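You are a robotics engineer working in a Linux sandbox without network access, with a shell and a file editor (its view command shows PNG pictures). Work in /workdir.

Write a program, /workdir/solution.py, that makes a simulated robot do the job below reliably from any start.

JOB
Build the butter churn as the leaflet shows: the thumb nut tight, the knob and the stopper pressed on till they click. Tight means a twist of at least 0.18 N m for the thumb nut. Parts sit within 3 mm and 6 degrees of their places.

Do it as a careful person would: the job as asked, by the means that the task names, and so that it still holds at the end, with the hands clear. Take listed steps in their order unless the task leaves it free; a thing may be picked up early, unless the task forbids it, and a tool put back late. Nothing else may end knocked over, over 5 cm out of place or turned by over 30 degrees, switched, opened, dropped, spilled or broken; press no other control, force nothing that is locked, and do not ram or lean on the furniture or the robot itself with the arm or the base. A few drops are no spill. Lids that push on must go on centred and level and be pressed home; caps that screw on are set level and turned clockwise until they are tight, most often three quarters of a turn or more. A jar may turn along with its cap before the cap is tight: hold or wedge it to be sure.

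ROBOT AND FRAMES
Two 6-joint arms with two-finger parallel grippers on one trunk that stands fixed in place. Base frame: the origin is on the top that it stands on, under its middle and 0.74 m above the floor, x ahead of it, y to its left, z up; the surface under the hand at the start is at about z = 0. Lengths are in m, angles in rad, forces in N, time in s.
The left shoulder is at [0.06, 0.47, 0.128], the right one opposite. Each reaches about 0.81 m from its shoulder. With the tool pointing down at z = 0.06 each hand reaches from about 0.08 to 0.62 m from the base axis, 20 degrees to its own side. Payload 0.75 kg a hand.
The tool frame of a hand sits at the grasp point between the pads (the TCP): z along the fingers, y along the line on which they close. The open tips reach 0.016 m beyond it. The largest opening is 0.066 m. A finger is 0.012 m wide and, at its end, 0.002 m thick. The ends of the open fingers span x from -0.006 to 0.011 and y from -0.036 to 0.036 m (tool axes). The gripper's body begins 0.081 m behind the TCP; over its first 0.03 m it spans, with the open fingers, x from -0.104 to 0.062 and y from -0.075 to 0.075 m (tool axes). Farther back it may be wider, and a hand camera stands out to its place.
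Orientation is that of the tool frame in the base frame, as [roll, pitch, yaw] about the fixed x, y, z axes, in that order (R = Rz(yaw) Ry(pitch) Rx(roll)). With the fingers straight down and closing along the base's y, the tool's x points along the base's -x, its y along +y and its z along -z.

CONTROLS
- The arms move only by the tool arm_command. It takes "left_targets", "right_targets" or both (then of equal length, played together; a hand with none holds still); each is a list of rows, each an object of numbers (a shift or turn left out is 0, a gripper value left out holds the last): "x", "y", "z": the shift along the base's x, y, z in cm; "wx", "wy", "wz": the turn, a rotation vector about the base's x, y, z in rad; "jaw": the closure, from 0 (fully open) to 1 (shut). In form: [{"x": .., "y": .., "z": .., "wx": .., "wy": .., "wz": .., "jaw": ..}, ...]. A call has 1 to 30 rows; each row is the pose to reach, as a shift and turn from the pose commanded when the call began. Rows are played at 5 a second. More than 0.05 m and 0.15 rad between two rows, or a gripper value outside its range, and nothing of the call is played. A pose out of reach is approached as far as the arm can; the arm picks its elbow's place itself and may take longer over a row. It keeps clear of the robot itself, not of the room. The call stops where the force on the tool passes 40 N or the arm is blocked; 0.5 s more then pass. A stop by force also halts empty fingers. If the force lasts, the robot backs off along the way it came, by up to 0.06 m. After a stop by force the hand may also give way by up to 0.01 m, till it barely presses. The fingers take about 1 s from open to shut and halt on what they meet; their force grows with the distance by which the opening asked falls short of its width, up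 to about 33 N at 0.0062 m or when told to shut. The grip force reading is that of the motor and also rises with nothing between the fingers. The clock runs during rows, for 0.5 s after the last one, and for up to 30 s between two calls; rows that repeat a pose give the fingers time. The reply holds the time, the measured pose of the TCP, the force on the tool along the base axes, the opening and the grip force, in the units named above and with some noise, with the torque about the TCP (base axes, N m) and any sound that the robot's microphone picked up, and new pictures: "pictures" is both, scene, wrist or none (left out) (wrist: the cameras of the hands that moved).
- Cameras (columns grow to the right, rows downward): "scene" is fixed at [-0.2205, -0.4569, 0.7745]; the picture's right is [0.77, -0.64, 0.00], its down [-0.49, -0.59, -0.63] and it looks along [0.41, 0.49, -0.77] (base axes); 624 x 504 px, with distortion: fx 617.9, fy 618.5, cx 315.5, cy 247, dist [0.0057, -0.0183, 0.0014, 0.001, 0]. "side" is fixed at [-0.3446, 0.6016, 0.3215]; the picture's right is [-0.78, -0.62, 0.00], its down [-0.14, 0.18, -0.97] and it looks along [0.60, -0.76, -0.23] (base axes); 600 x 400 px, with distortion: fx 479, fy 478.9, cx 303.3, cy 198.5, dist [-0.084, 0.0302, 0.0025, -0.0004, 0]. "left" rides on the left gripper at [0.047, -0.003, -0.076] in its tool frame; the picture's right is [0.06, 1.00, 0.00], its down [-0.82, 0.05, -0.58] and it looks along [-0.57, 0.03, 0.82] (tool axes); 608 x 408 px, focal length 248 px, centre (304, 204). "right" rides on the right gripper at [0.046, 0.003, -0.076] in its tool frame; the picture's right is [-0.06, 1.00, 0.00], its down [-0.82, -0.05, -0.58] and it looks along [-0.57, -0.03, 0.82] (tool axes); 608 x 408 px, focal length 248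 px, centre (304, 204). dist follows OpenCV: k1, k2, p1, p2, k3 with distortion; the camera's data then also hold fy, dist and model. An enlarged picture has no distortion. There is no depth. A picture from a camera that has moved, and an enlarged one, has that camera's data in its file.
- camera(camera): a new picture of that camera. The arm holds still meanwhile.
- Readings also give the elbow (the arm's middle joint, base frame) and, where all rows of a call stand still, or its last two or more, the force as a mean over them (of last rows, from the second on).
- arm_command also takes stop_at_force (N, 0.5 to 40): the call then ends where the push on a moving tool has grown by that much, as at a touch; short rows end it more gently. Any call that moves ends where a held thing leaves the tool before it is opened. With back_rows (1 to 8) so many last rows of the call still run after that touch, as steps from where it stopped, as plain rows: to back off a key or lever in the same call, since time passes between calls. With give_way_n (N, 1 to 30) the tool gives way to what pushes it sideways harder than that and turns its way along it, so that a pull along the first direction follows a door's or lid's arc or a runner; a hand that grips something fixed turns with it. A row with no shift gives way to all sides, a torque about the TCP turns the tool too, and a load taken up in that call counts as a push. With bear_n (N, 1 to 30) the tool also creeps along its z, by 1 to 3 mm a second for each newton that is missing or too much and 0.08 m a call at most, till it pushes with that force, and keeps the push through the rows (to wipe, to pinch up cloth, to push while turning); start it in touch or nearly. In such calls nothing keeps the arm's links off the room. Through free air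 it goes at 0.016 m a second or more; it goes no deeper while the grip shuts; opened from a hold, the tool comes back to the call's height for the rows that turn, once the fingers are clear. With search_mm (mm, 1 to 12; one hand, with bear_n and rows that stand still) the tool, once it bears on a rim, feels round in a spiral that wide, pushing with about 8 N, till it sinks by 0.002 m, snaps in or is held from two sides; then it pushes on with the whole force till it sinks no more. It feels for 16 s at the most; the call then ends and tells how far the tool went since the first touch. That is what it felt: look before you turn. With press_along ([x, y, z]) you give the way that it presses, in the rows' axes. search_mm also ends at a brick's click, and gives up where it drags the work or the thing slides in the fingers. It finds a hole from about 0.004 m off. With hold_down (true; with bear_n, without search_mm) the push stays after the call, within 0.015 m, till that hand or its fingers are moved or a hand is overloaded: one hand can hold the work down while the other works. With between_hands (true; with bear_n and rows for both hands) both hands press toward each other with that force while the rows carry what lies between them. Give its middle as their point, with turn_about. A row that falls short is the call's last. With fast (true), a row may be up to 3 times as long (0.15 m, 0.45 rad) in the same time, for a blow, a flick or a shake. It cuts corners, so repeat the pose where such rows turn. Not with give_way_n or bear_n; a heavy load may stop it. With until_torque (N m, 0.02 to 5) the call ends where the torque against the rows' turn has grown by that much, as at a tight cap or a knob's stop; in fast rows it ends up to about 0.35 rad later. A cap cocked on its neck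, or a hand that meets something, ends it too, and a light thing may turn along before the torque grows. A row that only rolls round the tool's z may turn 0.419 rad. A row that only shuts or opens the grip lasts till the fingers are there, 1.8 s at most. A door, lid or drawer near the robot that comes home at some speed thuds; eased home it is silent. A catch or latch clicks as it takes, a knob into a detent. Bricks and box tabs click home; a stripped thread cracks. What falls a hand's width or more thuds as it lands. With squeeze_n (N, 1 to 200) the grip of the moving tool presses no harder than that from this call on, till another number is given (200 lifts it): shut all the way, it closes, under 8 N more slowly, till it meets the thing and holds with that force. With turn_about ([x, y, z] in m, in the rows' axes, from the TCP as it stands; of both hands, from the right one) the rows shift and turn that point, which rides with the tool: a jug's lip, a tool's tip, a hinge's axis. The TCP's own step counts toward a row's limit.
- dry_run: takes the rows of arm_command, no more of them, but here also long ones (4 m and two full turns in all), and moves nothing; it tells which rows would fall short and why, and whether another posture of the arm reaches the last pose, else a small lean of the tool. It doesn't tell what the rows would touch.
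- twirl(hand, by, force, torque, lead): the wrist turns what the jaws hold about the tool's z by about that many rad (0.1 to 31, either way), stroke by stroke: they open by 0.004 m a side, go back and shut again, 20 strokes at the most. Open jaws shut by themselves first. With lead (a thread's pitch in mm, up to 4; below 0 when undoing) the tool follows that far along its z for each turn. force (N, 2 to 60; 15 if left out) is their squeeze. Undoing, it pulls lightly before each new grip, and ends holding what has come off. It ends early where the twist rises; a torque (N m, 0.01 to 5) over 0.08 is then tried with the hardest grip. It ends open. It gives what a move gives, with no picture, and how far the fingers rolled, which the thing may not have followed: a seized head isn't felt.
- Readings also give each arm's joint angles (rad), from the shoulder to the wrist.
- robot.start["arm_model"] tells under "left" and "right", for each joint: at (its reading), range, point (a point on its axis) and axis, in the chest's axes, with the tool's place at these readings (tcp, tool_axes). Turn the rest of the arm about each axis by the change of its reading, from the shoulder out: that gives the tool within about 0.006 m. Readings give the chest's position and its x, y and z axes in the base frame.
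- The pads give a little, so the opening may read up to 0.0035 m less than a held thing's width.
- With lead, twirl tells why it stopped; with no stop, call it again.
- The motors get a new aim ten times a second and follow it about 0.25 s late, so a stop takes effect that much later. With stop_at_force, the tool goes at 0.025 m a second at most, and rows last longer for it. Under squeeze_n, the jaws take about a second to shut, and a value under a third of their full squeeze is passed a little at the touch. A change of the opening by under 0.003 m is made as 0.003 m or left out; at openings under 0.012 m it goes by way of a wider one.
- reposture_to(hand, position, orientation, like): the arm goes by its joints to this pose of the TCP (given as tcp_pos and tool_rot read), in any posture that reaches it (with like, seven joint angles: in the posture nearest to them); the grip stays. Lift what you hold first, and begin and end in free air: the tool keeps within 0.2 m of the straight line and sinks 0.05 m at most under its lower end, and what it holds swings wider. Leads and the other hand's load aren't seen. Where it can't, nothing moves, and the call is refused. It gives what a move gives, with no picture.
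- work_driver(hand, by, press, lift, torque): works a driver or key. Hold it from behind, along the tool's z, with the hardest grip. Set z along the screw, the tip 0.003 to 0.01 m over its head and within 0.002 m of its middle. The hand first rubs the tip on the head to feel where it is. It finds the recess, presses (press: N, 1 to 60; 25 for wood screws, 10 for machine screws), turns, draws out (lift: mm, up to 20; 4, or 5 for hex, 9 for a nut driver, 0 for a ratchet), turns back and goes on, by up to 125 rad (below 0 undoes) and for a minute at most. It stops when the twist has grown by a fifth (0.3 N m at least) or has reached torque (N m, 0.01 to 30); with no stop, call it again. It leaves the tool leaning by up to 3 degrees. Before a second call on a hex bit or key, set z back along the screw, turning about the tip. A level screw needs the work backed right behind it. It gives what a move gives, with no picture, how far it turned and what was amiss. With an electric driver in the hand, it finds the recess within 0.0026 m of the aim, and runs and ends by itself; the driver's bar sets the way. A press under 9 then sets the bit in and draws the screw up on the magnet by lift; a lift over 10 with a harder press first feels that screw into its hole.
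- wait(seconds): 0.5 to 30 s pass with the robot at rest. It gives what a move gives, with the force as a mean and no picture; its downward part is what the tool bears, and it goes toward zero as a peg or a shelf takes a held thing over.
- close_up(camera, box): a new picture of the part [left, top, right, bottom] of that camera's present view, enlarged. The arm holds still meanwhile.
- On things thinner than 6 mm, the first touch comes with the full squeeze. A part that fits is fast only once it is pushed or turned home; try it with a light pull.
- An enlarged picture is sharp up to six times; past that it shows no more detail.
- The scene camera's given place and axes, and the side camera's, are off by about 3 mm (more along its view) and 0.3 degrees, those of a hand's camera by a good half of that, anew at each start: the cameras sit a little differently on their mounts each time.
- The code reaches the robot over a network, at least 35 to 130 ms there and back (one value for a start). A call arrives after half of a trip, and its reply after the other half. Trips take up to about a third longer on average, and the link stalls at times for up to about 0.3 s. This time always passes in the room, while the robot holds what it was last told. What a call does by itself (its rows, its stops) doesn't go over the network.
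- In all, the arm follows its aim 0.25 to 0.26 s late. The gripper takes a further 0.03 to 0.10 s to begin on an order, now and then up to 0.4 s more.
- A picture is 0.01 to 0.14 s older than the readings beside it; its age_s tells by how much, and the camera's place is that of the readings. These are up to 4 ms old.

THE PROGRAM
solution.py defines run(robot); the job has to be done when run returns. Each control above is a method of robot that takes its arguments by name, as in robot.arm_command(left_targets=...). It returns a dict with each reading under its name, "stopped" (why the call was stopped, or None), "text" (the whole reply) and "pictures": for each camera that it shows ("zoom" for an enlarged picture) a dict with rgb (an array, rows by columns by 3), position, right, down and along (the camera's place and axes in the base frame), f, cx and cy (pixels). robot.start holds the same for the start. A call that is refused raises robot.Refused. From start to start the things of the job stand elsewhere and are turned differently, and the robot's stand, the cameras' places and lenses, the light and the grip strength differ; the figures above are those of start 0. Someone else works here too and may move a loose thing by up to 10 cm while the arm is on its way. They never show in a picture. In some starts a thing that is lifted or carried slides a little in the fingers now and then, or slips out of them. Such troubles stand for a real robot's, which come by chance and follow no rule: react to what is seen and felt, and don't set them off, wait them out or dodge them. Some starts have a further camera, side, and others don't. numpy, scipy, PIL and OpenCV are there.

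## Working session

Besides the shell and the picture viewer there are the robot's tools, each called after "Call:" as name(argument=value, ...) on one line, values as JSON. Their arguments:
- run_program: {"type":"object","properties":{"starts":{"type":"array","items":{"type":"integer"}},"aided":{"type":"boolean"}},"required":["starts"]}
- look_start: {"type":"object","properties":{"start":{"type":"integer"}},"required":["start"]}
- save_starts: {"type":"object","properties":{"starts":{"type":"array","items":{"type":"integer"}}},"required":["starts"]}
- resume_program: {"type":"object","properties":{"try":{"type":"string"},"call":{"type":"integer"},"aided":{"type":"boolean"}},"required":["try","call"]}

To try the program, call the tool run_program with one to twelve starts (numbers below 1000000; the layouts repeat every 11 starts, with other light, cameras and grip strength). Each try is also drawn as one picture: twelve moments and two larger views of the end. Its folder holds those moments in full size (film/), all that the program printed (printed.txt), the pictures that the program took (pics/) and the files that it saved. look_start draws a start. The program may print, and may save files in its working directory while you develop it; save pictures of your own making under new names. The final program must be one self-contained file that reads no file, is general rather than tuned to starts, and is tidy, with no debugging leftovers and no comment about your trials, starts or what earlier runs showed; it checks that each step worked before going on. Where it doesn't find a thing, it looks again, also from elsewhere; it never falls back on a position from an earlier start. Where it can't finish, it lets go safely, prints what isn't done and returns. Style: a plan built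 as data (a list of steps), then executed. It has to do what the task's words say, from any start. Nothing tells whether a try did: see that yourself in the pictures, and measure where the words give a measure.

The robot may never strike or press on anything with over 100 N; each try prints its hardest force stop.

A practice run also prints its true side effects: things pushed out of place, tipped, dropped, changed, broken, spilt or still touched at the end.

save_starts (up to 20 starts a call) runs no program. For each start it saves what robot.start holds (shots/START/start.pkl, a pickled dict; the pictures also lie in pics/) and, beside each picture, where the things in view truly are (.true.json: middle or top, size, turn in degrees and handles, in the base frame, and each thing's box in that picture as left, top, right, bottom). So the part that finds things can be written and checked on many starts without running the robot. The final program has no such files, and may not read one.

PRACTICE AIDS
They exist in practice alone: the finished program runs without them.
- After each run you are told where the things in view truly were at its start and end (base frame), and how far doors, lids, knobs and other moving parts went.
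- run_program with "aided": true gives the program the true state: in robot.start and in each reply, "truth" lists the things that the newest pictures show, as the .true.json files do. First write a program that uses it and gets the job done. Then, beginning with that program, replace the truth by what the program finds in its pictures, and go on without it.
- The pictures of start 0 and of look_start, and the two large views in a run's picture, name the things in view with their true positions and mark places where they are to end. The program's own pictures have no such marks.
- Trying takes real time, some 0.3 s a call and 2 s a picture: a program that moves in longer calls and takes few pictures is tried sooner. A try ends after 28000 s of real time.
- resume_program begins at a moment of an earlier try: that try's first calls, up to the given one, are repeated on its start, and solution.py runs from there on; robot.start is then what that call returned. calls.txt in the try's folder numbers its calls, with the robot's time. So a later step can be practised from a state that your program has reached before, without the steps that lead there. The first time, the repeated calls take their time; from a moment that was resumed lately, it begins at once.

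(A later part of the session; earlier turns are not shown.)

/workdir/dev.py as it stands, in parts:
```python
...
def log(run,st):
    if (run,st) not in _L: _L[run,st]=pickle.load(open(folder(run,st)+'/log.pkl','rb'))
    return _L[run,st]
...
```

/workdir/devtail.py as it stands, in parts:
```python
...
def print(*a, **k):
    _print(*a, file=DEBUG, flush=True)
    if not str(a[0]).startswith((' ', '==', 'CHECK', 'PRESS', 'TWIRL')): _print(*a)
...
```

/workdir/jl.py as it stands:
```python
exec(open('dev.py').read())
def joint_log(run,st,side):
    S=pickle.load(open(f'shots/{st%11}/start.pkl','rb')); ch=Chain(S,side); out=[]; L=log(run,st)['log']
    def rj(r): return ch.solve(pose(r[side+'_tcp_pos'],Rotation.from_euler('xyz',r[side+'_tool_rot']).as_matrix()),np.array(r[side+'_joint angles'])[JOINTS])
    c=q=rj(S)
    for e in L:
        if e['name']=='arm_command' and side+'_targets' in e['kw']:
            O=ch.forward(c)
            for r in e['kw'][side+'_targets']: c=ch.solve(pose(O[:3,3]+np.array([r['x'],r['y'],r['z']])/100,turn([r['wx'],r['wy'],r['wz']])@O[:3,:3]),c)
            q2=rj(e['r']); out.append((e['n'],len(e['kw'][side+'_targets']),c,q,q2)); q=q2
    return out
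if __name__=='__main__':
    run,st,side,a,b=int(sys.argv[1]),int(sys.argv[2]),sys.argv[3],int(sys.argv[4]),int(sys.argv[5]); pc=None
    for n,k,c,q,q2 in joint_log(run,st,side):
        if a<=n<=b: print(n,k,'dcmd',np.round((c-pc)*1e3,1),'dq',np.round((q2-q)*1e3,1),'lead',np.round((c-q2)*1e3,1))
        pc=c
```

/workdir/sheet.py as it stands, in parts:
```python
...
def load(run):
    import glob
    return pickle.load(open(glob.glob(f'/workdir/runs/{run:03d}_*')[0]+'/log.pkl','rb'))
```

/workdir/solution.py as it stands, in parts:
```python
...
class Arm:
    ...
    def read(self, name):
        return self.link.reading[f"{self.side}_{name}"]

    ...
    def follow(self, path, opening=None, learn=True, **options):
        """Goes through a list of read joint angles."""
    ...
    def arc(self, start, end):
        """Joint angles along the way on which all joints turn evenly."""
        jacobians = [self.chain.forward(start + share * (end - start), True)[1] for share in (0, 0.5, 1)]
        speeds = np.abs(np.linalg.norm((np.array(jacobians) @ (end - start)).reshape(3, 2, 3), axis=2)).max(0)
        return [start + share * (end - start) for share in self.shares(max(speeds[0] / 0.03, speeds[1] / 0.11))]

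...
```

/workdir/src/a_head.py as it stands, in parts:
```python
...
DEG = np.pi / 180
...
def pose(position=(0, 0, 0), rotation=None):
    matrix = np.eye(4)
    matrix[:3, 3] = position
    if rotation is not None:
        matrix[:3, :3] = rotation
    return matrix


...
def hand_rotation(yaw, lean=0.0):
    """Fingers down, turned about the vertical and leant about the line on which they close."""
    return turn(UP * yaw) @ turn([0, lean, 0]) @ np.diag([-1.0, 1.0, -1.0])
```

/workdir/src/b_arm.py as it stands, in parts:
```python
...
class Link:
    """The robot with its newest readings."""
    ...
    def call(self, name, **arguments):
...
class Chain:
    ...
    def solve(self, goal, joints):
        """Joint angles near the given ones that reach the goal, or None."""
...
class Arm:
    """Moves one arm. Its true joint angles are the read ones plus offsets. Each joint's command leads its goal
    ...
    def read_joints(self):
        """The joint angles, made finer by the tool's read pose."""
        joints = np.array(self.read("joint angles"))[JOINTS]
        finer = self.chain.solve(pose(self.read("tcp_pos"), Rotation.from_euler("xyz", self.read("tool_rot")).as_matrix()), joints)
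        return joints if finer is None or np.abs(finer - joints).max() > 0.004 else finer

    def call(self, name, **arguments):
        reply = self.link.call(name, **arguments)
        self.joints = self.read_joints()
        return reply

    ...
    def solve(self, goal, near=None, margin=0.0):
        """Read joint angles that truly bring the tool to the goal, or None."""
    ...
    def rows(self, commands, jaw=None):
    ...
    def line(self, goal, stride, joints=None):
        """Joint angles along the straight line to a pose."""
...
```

```bash
cd /workdir && cat src/a_head.py src/b_arm.py > solution.py && cat >> solution.py <<'E'

import pickle
def run(robot):
    L=Link(robot); A={s:Arm(L,s) for s in('left','right')}; D=[]; rng=np.random.default_rng(1)
    def rec(tag):
        for a in A.values(): a.joints=a.read_joints()
        D.append((tag,L.reading['clock'],{s:(a.command.copy(),a.joints.copy()) for s,a in A.items()}))
    try:
        for s,T in(('left',pose([.48,.3,.27],hand_rotation(0,18*DEG))),('right',pose([.2,-.045,.2],hand_rotation(0,10*DEG)))):
            r=L.call('reposture_to',hand=s,position=T[:3,3].tolist(),orientation=Rotation.from_matrix(T[:3,:3]).as_euler('xyz').tolist())
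            A[s].command=A[s].solve(T); rec('repost')
        print(r['text'][:200])
        H=np.array([3.5,17,5,4,5.5,6])*1e-3
        def step(ds,tag):
            kw={s+'_targets':a.rows([a.command+d for d in ds]) for s,a in A.items()}
            L.call('arm_command',**kw)
            for a in A.values(): a.command=a.command+ds[-1]
            rec((tag,[d.copy() for d in ds]))
        for sign in(1,-1):
            step([sign*H*1.5,sign*H*3],'big')
            for t in(.5,.5,.5,1,2,4,8): L.call('wait',seconds=t); rec('wait')
        for sign in(1,-1):
            for k in range(14): step([sign*H*.25],'stair')
        z=np.zeros(6)
        for k in range(50):
            z2=rng.uniform(-1.7,1.7,6)*H; step([z2-z],'rand'); z=z2
        step([-z],'rand')
        for k in range(40):
            p=rng.uniform(-2,2,6)*H; step([p,p,0*p],'pulse')
    finally: pickle.dump(D,open('log.pkl','wb'))
E
```

```text
(no output)
```

Call:
run_program(starts=[9,3], aided=true)

```text
start 9: the program crashed; ended at 0 s after 1 calls; force stops 0; side effects: none; picture: runs/011_start9/film.png
truly, at the start (base frame, m): churn pot middle [0.198, -0.051, 0.058], turned -91.0 degrees; churn shaft middle [0.263, -0.306, 0.081], turned -88.0 degrees; wooden dasher middle [0.256, 0.233, 0.016], turned -92.0 degrees; blue spacer middle [0.26, -0.196, 0.011], turned -88.0 degrees; wooden dasher middle [0.24, 0.137, 0.016], turned -92.0 degrees; churn lid middle [0.118, 0.215, 0.018], turned -92.0 degrees; white bush middle [0.206, -0.252, 0.014], turned -88.0 degrees; red crank middle [0.079, -0.252, 0.016], turned -88.0 degrees; steel washer middle [0.141, -0.316, 0.016], turned -88.0 degrees; green stopper middle [0.149, 0.117, 0.016], turned -92.0 degrees; thumb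 nut middle [0.141, -0.249, 0.012], turned -88.0 degrees; black knob middle [0.145, -0.192, 0.021], turned -88.0 degrees; napkin middle [0.315, 0.443, 0.02], its own corners [[0.324, 0.457, 0.001], [0.218, 0.387, 0.003], [0.215, 0.483, 0.008], [0.319, 0.418, 0.054]], 19% lying open; shaft tray middle [0.171, -0.253, 0.011], turned -88.0 degrees; churn leaflet middle [0.484, -0.052, 0.133], turned -95.0 degrees; spice box middle [0.306, 0.397, -0.165], turned -90.0 degrees
truly, at the end (base frame, m): churn pot middle [0.198, -0.051, 0.058], turned -91.0 degrees; churn shaft middle [0.263, -0.306, 0.081], turned -88.0 degrees; wooden dasher middle [0.256, 0.233, 0.016], turned -92.0 degrees; blue spacer middle [0.26, -0.196, 0.011], turned -88.0 degrees; wooden dasher middle [0.24, 0.137, 0.016], turned -92.0 degrees; churn lid middle [0.118, 0.215, 0.018], turned -92.0 degrees; white bush middle [0.206, -0.252, 0.014], turned -88.0 degrees; red crank middle [0.079, -0.252, 0.016], turned -88.0 degrees; steel washer middle [0.141, -0.316, 0.016], turned -88.0 degrees; green stopper middle [0.149, 0.117, 0.016], turned -92.0 degrees; thumb nut middle [0.141, -0.249, 0.012], turned -88.0 degrees; black knob middle [0.145, -0.192, 0.021], turned -88.0 degrees; napkin middle [0.315, 0.443, 0.02], its own corners [[0.324, 0.457, 0.001], [0.218, 0.387, 0.003], [0.215, 0.483, 0.008], [0.319, 0.418, 0.054]], 19% lying open; shaft tray middle [0.171, -0.253, 0.011], turned -88.0 degrees; churn leaflet middle [0.484, -0.052, 0.133], turned -95.0 degrees; spice box middle [0.306, 0.397, -0.165], turned -90.0 degrees
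Traceback (most recent call last):
  File "solution.py", line 298, in run
    r=L.call('reposture_to',hand=s,position=T[:3,3].tolist(),orientation=Rotation.from_matrix(T[:3,:3]).as_euler('xyz').tolist())
  File "solution.py", line 97, in call
    raise Setback(f"{name} was refused: {refusal}") from None
<run_path>.Setback: reposture_to was refused: it found no way there; nothing moved

start 3: the program crashed; ended at 0 s after 1 calls; force stops 0; side effects: none; picture: runs/011_start3/film.png
truly, at the start (base frame, m): churn pot middle [0.17, -0.044, 0.058], turned -74.0 degrees; churn shaft middle [0.255, -0.327, 0.081], turned -95.0 degrees; wooden dasher middle [0.243, 0.233, 0.016], turned -91.0 degrees; blue spacer middle [0.265, -0.218, 0.011], turned -95.0 degrees; wooden dasher middle [0.229, 0.137, 0.016], turned -91.0 degrees; churn lid middle [0.106, 0.212, 0.018], turned -91.0 degrees; white bush middle [0.205, -0.268, 0.014], turned -95.0 degrees; red crank middle [0.079, -0.252, 0.016], turned -95.0 degrees; steel washer middle [0.133, -0.323, 0.016], turned -95.0 degrees; green stopper middle [0.139, 0.114, 0.016], turned -91.0 degrees; thumb nut middle [0.141, -0.257, 0.012], turned -95.0 degrees; black knob middle [0.151, -0.2, 0.021], turned -95.0 degrees; napkin middle [0.315, 0.443, 0.02], its own corners [[0.324, 0.457, 0.001], [0.218, 0.387, 0.003], [0.215, 0.483, 0.008], [0.319, 0.418, 0.054]], 19% lying open; shaft tray middle [0.17, -0.264, 0.011], turned -95.0 degrees; spice box middle [0.306, 0.397, -0.165], turned -90.0 degrees
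truly, at the end (base frame, m): churn pot middle [0.17, -0.044, 0.058], turned -74.0 degrees; churn shaft middle [0.255, -0.327, 0.081], turned -95.0 degrees; wooden dasher middle [0.243, 0.233, 0.016], turned -91.0 degrees; blue spacer middle [0.265, -0.218, 0.011], turned -95.0 degrees; wooden dasher middle [0.229, 0.137, 0.016], turned -91.0 degrees; churn lid middle [0.106, 0.212, 0.018], turned -91.0 degrees; white bush middle [0.205, -0.268, 0.014], turned -95.0 degrees; red crank middle [0.079, -0.252, 0.016], turned -95.0 degrees; steel washer middle [0.133, -0.323, 0.016], turned -95.0 degrees; green stopper middle [0.139, 0.114, 0.016], turned -91.0 degrees; thumb nut middle [0.141, -0.257, 0.012], turned -95.0 degrees; black knob middle [0.151, -0.2, 0.021], turned -95.0 degrees; napkin middle [0.315, 0.443, 0.02], its own corners [[0.324, 0.457, 0.001], [0.218, 0.387, 0.003], [0.215, 0.483, 0.008], [0.319, 0.418, 0.054]], 19% lying open; shaft tray middle [0.17, -0.264, 0.011], turned -95.0 degrees; spice box middle [0.306, 0.397, -0.165], turned -90.0 degrees
Traceback (most recent call last):
  File "solution.py", line 298, in run
    r=L.call('reposture_to',hand=s,position=T[:3,3].tolist(),orientation=Rotation.from_matrix(T[:3,:3]).as_euler('xyz').tolist())
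  File "solution.py", line 97, in call
    raise Setback(f"{name} was refused: {refusal}") from None
<run_path>.Setback: reposture_to was refused: it found no way there; nothing moved
```

```bash
cd /workdir && python3 - <<'E'
s=open('solution.py').read()
a=s.index("            r=L.call('reposture_to'"); b=s.index("        H=np.array([3.5")
s=s[:a]+'''            a=A[s]; q=a.solve(T); print(s,a.follow(a.arc(a.joints,q)),np.round((a.joints-q)*1e3)); rec('arc')
            try:
                r=L.call('reposture_to',hand=s,position=T[:3,3].tolist(),orientation=Rotation.from_matrix(T[:3,:3]).as_euler('xyz').tolist())
                a.command=q; rec('repost'); print(r['text'][:100],np.round((a.joints-q)*1e3))
            except Setback as e: print(e)
'''+s[b:]
s=s.replace("pose([.48,.3,.27]","pose([.42,.26,.25]")
open('solution.py','w').write(s)
E
```

```text
(no output)
```

Call:
run_program(starts=[9], aided=true)

```text
start 9: the program ran to its end; ended at 158 s after 139 calls; force stops 0; side effects: none; picture: runs/012_start9/film.png
truly, at the start (base frame, m): churn pot middle [0.198, -0.051, 0.058], turned -91.0 degrees; churn shaft middle [0.263, -0.306, 0.081], turned -88.0 degrees; wooden dasher middle [0.256, 0.233, 0.016], turned -92.0 degrees; blue spacer middle [0.26, -0.196, 0.011], turned -88.0 degrees; wooden dasher middle [0.24, 0.137, 0.016], turned -92.0 degrees; churn lid middle [0.118, 0.215, 0.018], turned -92.0 degrees; white bush middle [0.206, -0.252, 0.014], turned -88.0 degrees; red crank middle [0.079, -0.252, 0.016], turned -88.0 degrees; steel washer middle [0.141, -0.316, 0.016], turned -88.0 degrees; green stopper middle [0.149, 0.117, 0.016], turned -92.0 degrees; thumb nut middle [0.141, -0.249, 0.012], turned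 -88.0 degrees; black knob middle [0.145, -0.192, 0.021], turned -88.0 degrees; napkin middle [0.315, 0.443, 0.02], its own corners [[0.324, 0.457, 0.001], [0.218, 0.387, 0.003], [0.215, 0.483, 0.008], [0.319, 0.418, 0.054]], 19% lying open; shaft tray middle [0.171, -0.253, 0.011], turned -88.0 degrees; churn leaflet middle [0.484, -0.052, 0.133], turned -95.0 degrees; spice box middle [0.306, 0.397, -0.165], turned -90.0 degrees
truly, at the end (base frame, m): churn pot middle [0.198, -0.051, 0.058], turned -91.0 degrees; churn shaft middle [0.263, -0.306, 0.081], turned -88.0 degrees; wooden dasher middle [0.256, 0.233, 0.016], turned -92.0 degrees; blue spacer middle [0.26, -0.196, 0.011], turned -88.0 degrees; wooden dasher middle [0.24, 0.137, 0.016], turned -92.0 degrees; churn lid middle [0.118, 0.215, 0.018], turned -92.0 degrees; white bush middle [0.206, -0.252, 0.014], turned -88.0 degrees; red crank middle [0.079, -0.252, 0.016], turned -88.0 degrees; steel washer middle [0.141, -0.316, 0.016], turned -88.0 degrees; green stopper middle [0.149, 0.117, 0.016], turned -92.0 degrees; thumb nut middle [0.141, -0.249, 0.012], turned -88.0 degrees; black knob middle [0.145, -0.192, 0.021], turned -88.0 degrees; shaft tray middle [0.171, -0.253, 0.011], turned -88.0 degrees; dasher tray middle [0.172, 0.188, 0.007], turned -92.0 degrees; napkin middle [0.315, 0.443, 0.02], its own corners [[0.324, 0.457, 0.001], [0.218, 0.387, 0.003], [0.215, 0.483, 0.008], [0.319, 0.418, 0.054]], 19% lying open; churn leaflet middle [0.484, -0.052, 0.133], turned -95.0 degrees
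left True [ 3. 14.  2. -5.  3.  3.]
clock: 3.3
left_tcp_pos: [0.4209, 0.2594, 0.244]
left_tool_rot: [3.127, -0.328, -3.136]
left_contact [ 3. 15. -1. -5.  4.  3.]
right True [ 8. 14. -2. -9.  1. 14.]
clock: 7.5
left_tcp_pos: [0.4209, 0.2595, 0.2435]
left_tool_rot: [3.127, -0.33, -3.134]
left_contact [ 5. 13. -1. -7.  1.  4.]
```

```bash
cd /workdir && cat > j2.py <<'E'
import pickle,numpy as np,cv2
D=pickle.load(open('runs/012_start9/log.pkl','rb'))
W,Hh=1200,190; img=np.full((Hh*6,W,3),255,np.uint8)
for j in range(6):
    for s,col,off in(('right',(0,0,220),0),):
        c=np.array([d[2][s][0][j] for d in D[3:]]); q=np.array([d[2][s][1][j] for d in D[3:]]); z=c[0]; sc=Hh*.45/np.abs(np.r_[c,q]-z).max()
        x=np.linspace(10,W-10,len(c))
        for v,cl in((c,(160,160,160)),(q,col)):
            P=np.c_[x,Hh*(j+.5)-(v-z)*sc].astype(np.int32); cv2.polylines(img,[P],False,cl,1,cv2.LINE_AA)
            for p in P: cv2.circle(img,tuple(p.tolist()),2,cl,-1)
        cv2.putText(img,f'j{j} full scale {Hh*.45/sc*1e3:.0f} mrad',(W-260,Hh*j+15),0,.5,(0,0,0))
cv2.imwrite('v/a.png',img)
np.set_printoptions(suppress=True,linewidth=200,precision=1)
for d in D[3:20]: print(round(d[1],1),(d[2]['right'][0]-d[2]['right'][1])*1e3,(d[2]['left'][0]-d[2]['left'][1])*1e3)
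E
python3 j2.py
```

```text
7.5 [ -5.  -13.4   1.3   6.9  -1.   -4. ] [ -1.8 -15.5  -0.7   3.8  -3.6  -4.8]
8.4 [ 0.3 -0.3 -2.6  4.1  3.4 -2.2] [ 2.1  0.6 -2.5  4.7  6.9  2.9]
9.5 [ 0.5 -0.6 -4.8  2.7  3.6 -3.5] [ 1.4 -1.3 -4.   5.   6.7  2.9]
10.5 [ 0.4 -0.2 -6.5  2.7  4.9 -3.4] [ 0.9 -2.9 -2.9  5.6  4.5  2.9]
11.6 [ 0.  -0.8 -7.2  3.   5.3 -3.5] [ 0.8 -2.4 -4.4  5.7  5.5  3. ]
13.1 [ 0.2 -2.2 -6.4  1.9  3.3 -3.2] [ 1.4 -3.1 -4.2  4.   4.5  1. ]
15.7 [-0.5 -2.6 -6.9  2.5  2.5 -3.7] [ 1.2 -3.8 -5.3  3.9  4.   1.1]
20.2 [ -0.9  -2.1 -10.3   1.9   4.   -3.5] [ 0.9 -4.  -7.9  3.5  6.   1.1]
28.8 [ -2.   -5.2 -10.5   1.3   3.1  -3.9] [ 0.7 -6.1 -9.1  3.3  4.9  1.5]
29.7 [ -1.5 -36.6 -20.8  -4.    2.3  -0.3] [ -5.7 -36.5 -22.9  -2.5   0.1  -9.4]
30.8 [ -1.8 -34.2 -20.   -2.2   5.2  -1.2] [ -6.5 -37.  -19.7  -1.2   0.1 -10. ]
31.8 [ -0.6 -32.9 -20.3  -4.5   7.4  -0.4] [ -5.7 -36.9 -18.4  -2.3  -0.6  -8.1]
32.9 [ -0.8 -34.  -16.9   1.7   5.5  -0.7] [ -5.8 -35.1 -19.   -1.3  -0.2  -7.9]
34.4 [ -1.1 -32.9 -16.8   2.1   6.3   0.9] [ -5.5 -34.3 -18.   -0.9   0.1  -6.8]
37.0 [ -1.2 -31.4 -14.6   2.2   4.9   0.1] [ -6.  -34.3 -14.6   0.   -0.4  -8.4]
41.5 [ -1.3 -30.5 -12.5   2.7   3.3  -0.4] [ -5.4 -32.4 -12.3  -1.7   0.8  -9.3]
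50.0 [ -1.2 -27.3 -11.1   2.9   3.3  -2.1] [ -4.2 -29.2  -9.2  -1.   -0.2  -8.8]
```

View /workdir/v/a.png

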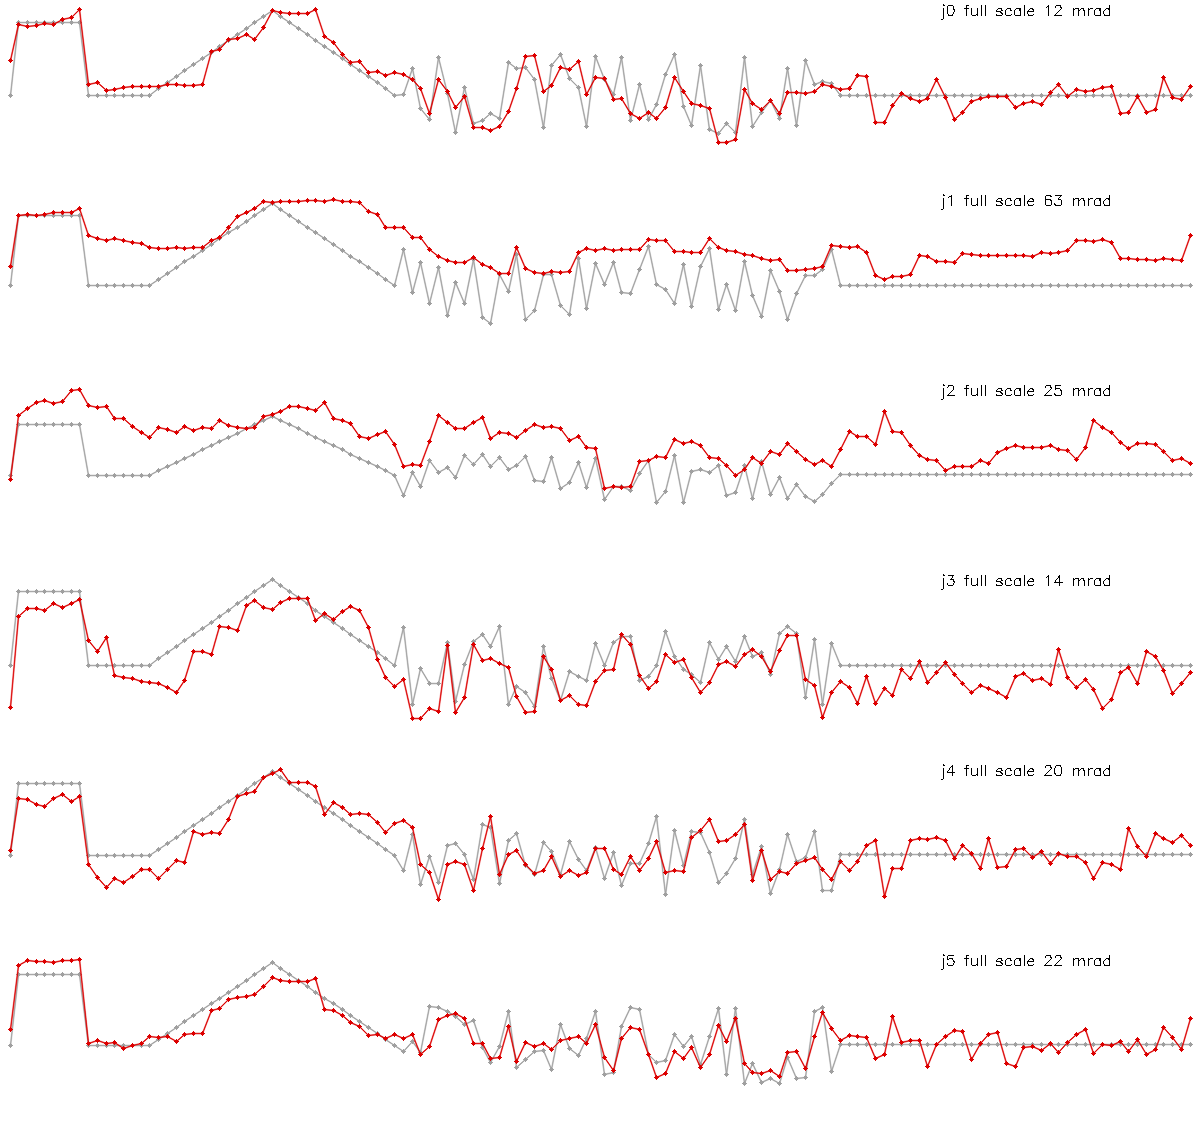

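```bash
cd /workdir && cat > j3.py <<'E'
import pickle,numpy as np,cv2
D=pickle.load(open('runs/012_start9/log.pkl','rb'))
S=300; img=np.full((S*2,S*4,3),255,np.uint8); k=S/2/22e-3
for r,s in enumerate(('right','left')):
  for c,j in enumerate((0,3,4,5)):
    o=np.array([S*(c+.5),S*(r+.5)])
    for g in np.arange(-20,21,5)*1e-3:
        cl=(0,0,0) if abs(g)<1e-9 else (225,225,225)
        cv2.line(img,(int(o[0]+g*k),int(o[1]-S/2+8)),(int(o[0]+g*k),int(o[1]+S/2-8)),cl); cv2.line(img,(int(o[0]-S/2+8),int(o[1]+g*k)),(int(o[0]+S/2-8),int(o[1]+g*k)),cl)
    cv2.putText(img,f'{s} j{j}',(int(o[0]-140),int(o[1]-130)),0,.5,(0,0,0))
    for a,b in zip(D[4:],D[5:]):
        if isinstance(b[0],tuple):
            tag,ds=b[0]; peak=a[2][s][0][j]+(ds[0][j] if tag=='pulse' else ds[-1][j]); lead=peak-a[2][s][1][j]; dq=b[2][s][1][j]-a[2][s][1][j]
            cv2.circle(img,(int(o[0]+lead*k),int(o[1]-dq*k)),2,{'pulse':(255,0,0),'stair':(0,160,0)}.get(tag,(0,0,255)),-1)
cv2.imwrite('v/a.png',img)
E
python3 j3.py; python3 - <<'E'
exec(open('/workdir/jl.py').read().split("if __name__")[0])
for n,k,c,q,q2 in joint_log(10,3,'left'):
    if n>95: print(n,q2.round(2),((c-q2)*1e3).round())
L=log(10,3)['log']
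print([e['r']['text'][-300:] for e in L if e['n'] in (107,112)])
E
```

```text
97 [0.87 0.21 1.98 0.07 1.23 0.32] [ -3.  19. -15.   8.  -5.  -6.]
99 [0.88 0.23 2.   0.06 1.18 0.34] [-4. 21. -5.  4. -3. -9.]
101 [0.88 0.23 2.   0.06 1.18 0.34] [-3. 20. -6.  4. -3. -8.]
102 [0.88 0.16 1.95 0.05 1.31 0.34] [ -5. -17. -15.   3.   3.  -2.]
107 [1.12 0.39 1.1  0.21 1.49 2.19] [ -3. -17.  26.  17. -34. -14.]
112 [1.22 0.49 0.96 0.2  1.46 2.29] [ -4. -18.  31.  17. -44. -14.]
114 [1.22 0.49 0.96 0.2  1.45 2.29] [ -3. -56.  47.  13. -44. -10.]
116 [1.22 0.49 0.97 0.19 1.45 2.29] [ -3. -61.  44.  15. -44. -13.]
118 [1.22 0.48 1.09 0.2  1.35 2.27] [ -6. -53.  32.  20. -38. -21.]
[": 0.066\nright_grip_force: 0.1\nright_joint angles: [0.754, -0.4, 0.0, 1.915, 0.127, 1.733, 0.764]\nright_elbow: [0.015, -0.512, 0.4282]\nleft joints allow a turn about the tool's z of: [5.236, -0.873]\nchest position: [0.0, -0.0002, 0.1279]\nchest axes: [[1.0, 0.0, 0.0], [0.0, 1.0, 0.0], [0.0, 0.0, 1.0]]", " 0.066\nright_grip_force: 0.0\nright_joint angles: [0.754, -0.4, 0.0, 1.915, 0.127, 1.733, 0.764]\nright_elbow: [0.0151, -0.513, 0.4282]\nleft joints allow a turn about the tool's z of: [5.236, -0.698]\nchest position: [0.0, -0.0002, 0.1279]\nchest axes: [[1.0, 0.0, 0.0], [0.0, 1.0, 0.0], [0.0, 0.0, 1.0]]"]
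```

```bash
cd /workdir && ls && wc -l src/* && cat mk.sh && cat devtail.py
```

```text
cal1.py
cal2.py
cal3.py
cal4.py
dev.py
devtail.py
explib.py
explink.py
fing.py
geo.py
j2.py
j3.py
jl.py
mk.sh
mock.py
pics
runs
sheet.py
shots
show.py
solution.py
src
start0
t1.py
t2.py
t3.py
t4.py
t5.py
t6.py
v
   72 src/a_head.py
  216 src/b_arm.py
  122 src/c_shapes.py
   49 src/d_parts.py
  249 src/e_vision.py
  128 src/f_hand.py
   71 src/g_plan.py
  176 src/h_bench.py
  311 src/i_build.py
 1394 total
#!/bin/bash
cd /workdir; cat src/*.py > solution.py; if [ "$1" != final ]; then cat devtail.py >> solution.py; echo "$1" >> solution.py; fi; python3 -c "exec(open('solution.py').read())" && wc -l solution.py


# ======== development tail
import pickle, time, traceback
_print, DEBUG = print, open('debug.txt', 'w')
def print(*a, **k):
    _print(*a, file=DEBUG, flush=True)
    if not str(a[0]).startswith((' ', '==', 'CHECK', 'PRESS', 'TWIRL')): _print(*a)
LOG, FITS, NOW = [], [], {"n": 0, "truth": {}, "pic": None, "step": ""}
NAMES = {'churn pot': 'pot', 'churn shaft': 'shaft', 'wooden dasher': 'dasher', 'blue spacer': 'spacer', 'churn lid': 'lid', 'white bush': 'bush',
         'red crank': 'crank', 'steel washer': 'washer', 'green stopper': 'stopper', 'thumb nut': 'nut', 'black knob': 'knob'}
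_call, _match, _look, _run, _perform, _align, _lower = Link.call, Bench.match, Hand.look, run, Fitting.perform, Task.align, Fitting.lower
def _logged(s, name, **kw):
    NOW["n"] += 1
    r = _call(s, name, **kw)
    if "truth" in r and r.get("pictures"):
        NOW["truth"] = {}
        for t in r["truth"]:
            if t["name"] in NAMES: NOW["truth"].setdefault(NAMES[t["name"]], []).append(t)
    LOG.append(dict(n=NOW["n"], name=name, kw=kw, step=NOW["step"], r={k: v for k, v in r.items() if k != "pictures"}))
    if r.get("stopped"): print(f"   #{NOW['n']} STOPPED", r["stopped"])
    if "sound" in r: print(f"   #{NOW['n']} SOUND", r["sound"])
    return r
Link.call = _logged
def _looked(s, points=None):
    v = _look(s, points); v.n = NOW["n"]; return v
Hand.look = _looked
def _matched(s, view, thing, guess, span, slack, tilt, spin):
    f = _match(s, view, thing, guess, span, slack, tilt, spin); h = view.frame.hand; cam = view.frame.pose; held = thing is h.held
    W = cam @ f.pose; d = (apply(W, thing.shape.face) - apply(guess, thing.shape.face)) / MM
    tr = NOW["truth"].get(thing.name.split()[-1], []); e = ""
    if tr and f.count:
        mid = apply(W, [0.027 * (thing.name == "crank"), 0, thing.shape.height / 2]); t = min(tr, key=lambda t: np.linalg.norm(mid - t["centre"]))
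        e = f" err {np.round((mid - t['centre']) / MM).astype(int)} tilt {t['tilt']}/{np.arccos(min(W[2, 2], 1)) / DEG:.1f}"
        if thing.shape.period: e += f" yaw {wrap(heading(W) - (t['yaw'] + 30 * (thing.shape.period < 2)) * DEG, thing.shape.period) / DEG:.0f}"
    print(f"     #{view.n} {'held ' if held else ''}{thing.name} s{span / MM:.0f} {f.score:.2f}/{f.count}{'' if s.holds_up(thing, f) else ' NO'} d {np.round(d, 1) if f.count else ''}{e}")
    FITS.append(dict(n=view.n, name=thing.name, side=h.side, held=held, guess=inverse(cam) @ guess, pose=f.pose, score=f.score, count=f.count, cam=cam,
                     args=(span, slack, tilt, spin), mount=h.mount, opening=h.opening, step=NOW["step"], joints=view.frame.joints, truth=tr,
                     blinds=[] if held else [(k, p) for sh, p in s.blinds(view, thing) for k in SHAPES if SHAPES[k] is sh]))
    return f
Bench.match = _matched
def _aligned(s, aim, point, watch, tolerance, tries=3):
    def w():
        watch(); e = apply(aim(), point()) - apply(s.hand.pose, point())
        print(f"   align tol {tolerance / MM:.1f} left {np.round(e / MM, 1)} rot {np.round(turn_vector(aim()[:3, :3] @ s.hand.pose[:3, :3].T) / DEG, 1)}")
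    return _align(s, aim, point, w, tolerance, tries)
Task.align = _aligned
def _lowered(s, height, stride, **o):
    _lower(s, height, stride, **o)
    print(f"   lower to {height / MM:.1f} -> {np.round(s.offset() / MM, 1)} F {s.hand.read('contact_force')}")
Fitting.lower = _lowered
def _performed(s):
    NOW["step"] = s.thing.name
    print(f"== {s.thing.name} #{NOW['n']} t {s.bench.link.reading['clock']} offsets {np.round(s.hand.offsets / DEG, 1)}")
    _perform(s)
    print(f"   grasp yaw {s.yaw / DEG:.0f} lean {s.lean / DEG:.0f} place yaw {yaw_of(s.hand.pose) / DEG:.0f}")
Fitting.perform = _performed
def run(robot):
    np.set_printoptions(suppress=True)
    try: _run(robot)
    except Exception: print(traceback.format_exc())
    finally: pickle.dump(dict(log=LOG, fits=FITS), open("log.pkl", "wb"))
```

```bash
cd /workdir && cat src/a_head.py src/b_arm.py
```

```text
import itertools
from dataclasses import dataclass

import numpy as np
import cv2
from scipy.spatial.transform import Rotation

MM = 1e-3
DEG = np.pi / 180
UP = np.array([0.0, 0.0, 1.0])


# ---------------------------------------------------------------- rigid motions

def turn(vector):
    return Rotation.from_rotvec(vector).as_matrix()


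def turn_vector(matrix):
    return Rotation.from_matrix(matrix).as_rotvec()


def pose(position=(0, 0, 0), rotation=None):
    matrix = np.eye(4)
    matrix[:3, 3] = position
    if rotation is not None:
        matrix[:3, :3] = rotation
    return matrix


def inverse(matrix):
    return pose(-matrix[:3, :3].T @ matrix[:3, 3], matrix[:3, :3].T)


def apply(matrix, points):
    return np.asarray(points, float) @ matrix[:3, :3].T + matrix[:3, 3]


def shifted(matrix, shift):
    return pose(shift) @ matrix


def spun(matrix, angle):
    return matrix @ pose(rotation=turn(UP * angle))


def unit(vector):
    return vector / (np.linalg.norm(vector, axis=-1, keepdims=True) + 1e-12)


def wrap(angle, period=2 * np.pi):
    return (angle + period / 2) % period - period / 2


def swing(source, goal):
    """The shortest rotation that takes one direction to another."""
    axis = np.cross(source, goal)
    return turn(unit(axis) * np.arctan2(np.linalg.norm(axis), source @ goal))


def heading(matrix):
    return np.arctan2(matrix[1, 0], matrix[0, 0])


def upright(matrix, pivot):
    """The same pose, tipped about one of its points till its z axis is vertical."""
    return pose(apply(matrix, pivot), swing(matrix[:3, 2], UP) @ matrix[:3, :3]) @ pose(-pivot)


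def hand_rotation(yaw, lean=0.0):
    """Fingers down, turned about the vertical and leant about the line on which they close."""
    return turn(UP * yaw) @ turn([0, lean, 0]) @ np.diag([-1.0, 1.0, -1.0])


# ---------------------------------------------------------------- arms

JOINTS = [0, 1, 3, 4, 5, 6]
HALF_DEADBAND = np.array([3.5, 17.0, 5.0, 4.0, 5.5, 6.0]) * 1e-3
WAIST_LIMIT = 1.315
WIDEST = 66 * MM


class Setback(Exception):
    """A step didn't go as it should; it may be tried again."""


class Link:
    """The robot with its newest readings."""

    def __init__(self, robot):
        self.robot, self.reading = robot, robot.start

    def call(self, name, **arguments):
        try:
            reply = getattr(self.robot, name)(**arguments)
        except self.robot.Refused as refusal:
            raise Setback(f"{name} was refused: {refusal}") from None
        if "left_tcp_pos" in reply:
            self.reading = reply
        return reply


class Chain:
    """Kinematics of one arm."""

    def __init__(self, start, side):
        model = start["arm_model"][side]
        chest = pose(start["chest position"], Rotation.from_matrix(np.array(start["chest axes"]).T).as_matrix())
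        self.zero = np.array(model["at"])[JOINTS]
        self.limits = np.array(model["range"])[JOINTS]
        self.limits[0, 1] = WAIST_LIMIT
        self.points = apply(chest, np.array(model["point"])[JOINTS])
        self.axes = unit(np.array(model["axis"])[JOINTS] @ chest[:3, :3].T)
        self.tool = chest @ pose(model["tcp"], Rotation.from_matrix(np.array(model["tool_axes"]).T).as_matrix())

    def forward(self, joints, jacobian=False):
        turns = turn(self.axes * (joints - self.zero)[:, None])
        carried, axes, points = np.eye(4), np.zeros((6, 3)), np.zeros((6, 3))
        for j, (point, rotation) in enumerate(zip(self.points, turns)):
            axes[j], points[j] = carried[:3, :3] @ self.axes[j], apply(carried, point)
            carried = carried @ pose(point - rotation @ point, rotation)
        tool = carried @ self.tool
        return (tool, np.vstack([np.cross(axes, tool[:3, 3] - points).T, axes.T])) if jacobian else tool

    def joint_point(self, joints, index):
        point = self.points[index]
        for j in reversed(range(index)):
            point = self.points[j] + turn(self.axes[j] * (joints[j] - self.zero[j])) @ (point - self.points[j])
        return point

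    def solve(self, goal, joints):
        """Joint angles near the given ones that reach the goal, or None."""
        joints = np.array(joints, float)
        for _ in range(40):
            tool, jacobian = self.forward(joints, True)
            error = np.r_[goal[:3, 3] - tool[:3, 3], turn_vector(goal[:3, :3] @ tool[:3, :3].T)]
            if np.abs(error).max() < 1e-5:
                return joints
            step = np.linalg.solve(jacobian.T @ jacobian + 1e-7 * np.eye(6), jacobian.T @ error)
            joints += step * min(1.0, 0.4 / np.abs(step).max())
        return None

    def upright_posture(self, goal):
        """Joint angles with the elbow up and the wrist bent down that come near the goal."""
        joints = np.array([1.0, 0.1, 2.0, 0.0, 1.0, 0.0])
        joints[5] = heading(inverse(self.forward(joints)) @ goal) * np.sign(self.axes[5] @ self.tool[:3, 2])
        return joints


class Arm:
    """Moves one arm. Its true joint angles are the read ones plus offsets. Each joint's command leads its goal
    by that joint's friction band, whose middle and width are learnt on the way."""

    def __init__(self, link, side):
        self.link, self.side = link, side
        self.chain = Chain(link.robot.start, side)
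        self.offsets = np.zeros(6)
        self.band = np.stack([np.zeros(6), HALF_DEADBAND], 1)
        self.band_doubt = np.array([np.diag([0.01, 0.25 * half]) ** 2 for half in HALF_DEADBAND])
        self.joints = self.command = self.read_joints()

    def read(self, name):
        return self.link.reading[f"{self.side}_{name}"]

    def read_joints(self):
        """The joint angles, made finer by the tool's read pose."""
        joints = np.array(self.read("joint angles"))[JOINTS]
        finer = self.chain.solve(pose(self.read("tcp_pos"), Rotation.from_euler("xyz", self.read("tool_rot")).as_matrix()), joints)
        return joints if finer is None or np.abs(finer - joints).max() > 0.004 else finer

    def call(self, name, **arguments):
        reply = self.link.call(name, **arguments)
        self.joints = self.read_joints()
        return reply

    @property
    def pose(self):
        return self.chain.forward(self.joints + self.offsets)

    @property
    def opening(self):
        return self.read("grip_width")

    def solve(self, goal, near=None, margin=0.0):
        """Read joint angles that truly bring the tool to the goal, or None."""
        joints = self.chain.solve(goal, self.chain.upright_posture(goal) if near is None else near + self.offsets)
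        if joints is None:
            return None
        joints = joints - self.offsets
        if near is None:
            joints = wrap(joints)
        low, high = self.chain.limits.T
        return joints if ((joints > low + margin) & (joints < high - margin)).all() else None

    @staticmethod
    def strain(joints):
        """A cost that grows as the waist nears its limit or the elbow straightens."""
        return 30 * max(joints[0] - WAIST_LIMIT + 0.07, 0) + 5 * max(0.65 - joints[2], 0)

    def rows(self, commands, jaw=None):
        origin = self.chain.forward(self.command)
        rows = []
        for command in commands:
            goal = self.chain.forward(command)
            values = np.r_[100 * (goal[:3, 3] - origin[:3, 3]), turn_vector(goal[:3, :3] @ origin[:3, :3].T)]
            rows.append(dict(zip(("x", "y", "z", "wx", "wy", "wz"), values.tolist())))
            if jaw is not None:
                rows[-1]["jaw"] = float(jaw)
        return rows

    def send(self, commands, opening=None, **options):
        """Plays joint commands; tells whether they were played to their end."""
        jaw = None if opening is None else np.clip(1 - opening / WIDEST, 0, 1)
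        reply = self.call("arm_command", **{f"{self.side}_targets": self.rows(commands, jaw)}, **options)
        if reply["stopped"] or "out of reach" in reply["text"] or "bear_n" in options:
            self.forget_command()
        else:
            self.command = np.array(commands[-1])
        return not reply["stopped"] and "out of reach" not in reply["text"]

    def forget_command(self):
        self.command = self.joints
        self.band[:, 0] = 0
        self.band_doubt[:, 0, 0] += 0.015 ** 2

    def follow(self, path, opening=None, learn=True, **options):
        """Goes through a list of read joint angles."""
        steps = np.diff(np.vstack([self.joints, path]), axis=0)
        travel = np.abs(steps).sum(0)
        signs = np.sign(steps) * (travel > 1.0e-3)
        commands = np.array(path) + self.band[:, 0] + self.band[:, 1] * signs
        for first in range(0, len(commands), 30):
            if not self.send(commands[first:first + 30], opening, **options):
                return False
        if learn:
            self.learn_band(signs[-1], travel)
        return True

    def learn_band(self, signs, travel):
        lead = self.command - self.joints
        for j in np.flatnonzero(signs):
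            doubt = self.band_doubt[j]
            doubt += np.diag([0.001 + 0.02 * min(travel.max(), 0.4), 0.0003 + 0.002 * min(travel[j], 0.4)]) ** 2
            row = np.array([1.0, signs[j]])
            gain = doubt @ row / (row @ doubt @ row + 0.0018 ** 2)
            self.band[j] += gain * (lead[j] - row @ self.band[j])
            doubt -= np.outer(gain, row @ doubt)
        self.band[:, 1] = np.clip(self.band[:, 1], 0.3 * HALF_DEADBAND, 2.0 * HALF_DEADBAND)

    @staticmethod
    def shares(length, ease=True):
        """How far along each row lies, on a way that is so many full rows long."""
        count = int(np.ceil(max(length, 1e-3)))
        shares = np.arange(1, count + 1) / count
        return np.r_[0.3 / count, shares[:-1], 1 - 0.3 / count, 1] if ease else shares

    def line(self, goal, stride, joints=None):
        """Joint angles along the straight line to a pose."""
        joints = self.joints if joints is None else joints
        origin = self.chain.forward(joints + self.offsets)
        shift = goal[:3, 3] - origin[:3, 3]
        spin = turn_vector(goal[:3, :3] @ origin[:3, :3].T)
        length = max(np.linalg.norm(shift) / stride, np.linalg.norm(spin) / 0.06)
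        path = []
        for share in self.shares(length, np.linalg.norm(shift) > 12 * MM):
            joints = self.solve(pose(origin[:3, 3] + share * shift, turn(share * spin) @ origin[:3, :3]), joints, -0.005)
            if joints is None:
                raise Setback(f"the {self.side} arm can't reach {np.round(goal[:3, 3], 3)}")
            path.append(joints)
        return path

    def arc(self, start, end):
        """Joint angles along the way on which all joints turn evenly."""
        jacobians = [self.chain.forward(start + share * (end - start), True)[1] for share in (0, 0.5, 1)]
        speeds = np.abs(np.linalg.norm((np.array(jacobians) @ (end - start)).reshape(3, 2, 3), axis=2)).max(0)
        return [start + share * (end - start) for share in self.shares(max(speeds[0] / 0.03, speeds[1] / 0.11))]

    def permits(self, path):
        """Whether the robot itself finds the whole path within reach."""
        rows = self.rows(path[(len(path) - 1) % 3::3][-30:])
        return "every row is in reach" in self.link.call("dry_run", **{f"{self.side}_targets": rows})["text"]

    def move(self, goal, stride=20 * MM, **options):
        if not self.follow(self.line(goal, stride), **options):
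            raise Setback(f"the {self.side} arm was stopped: {self.link.reading['stopped']}")

    def grip(self, opening, squeeze=None):
        self.send([self.command] * 2, opening, **({} if squeeze is None else {"squeeze_n": squeeze}))
```

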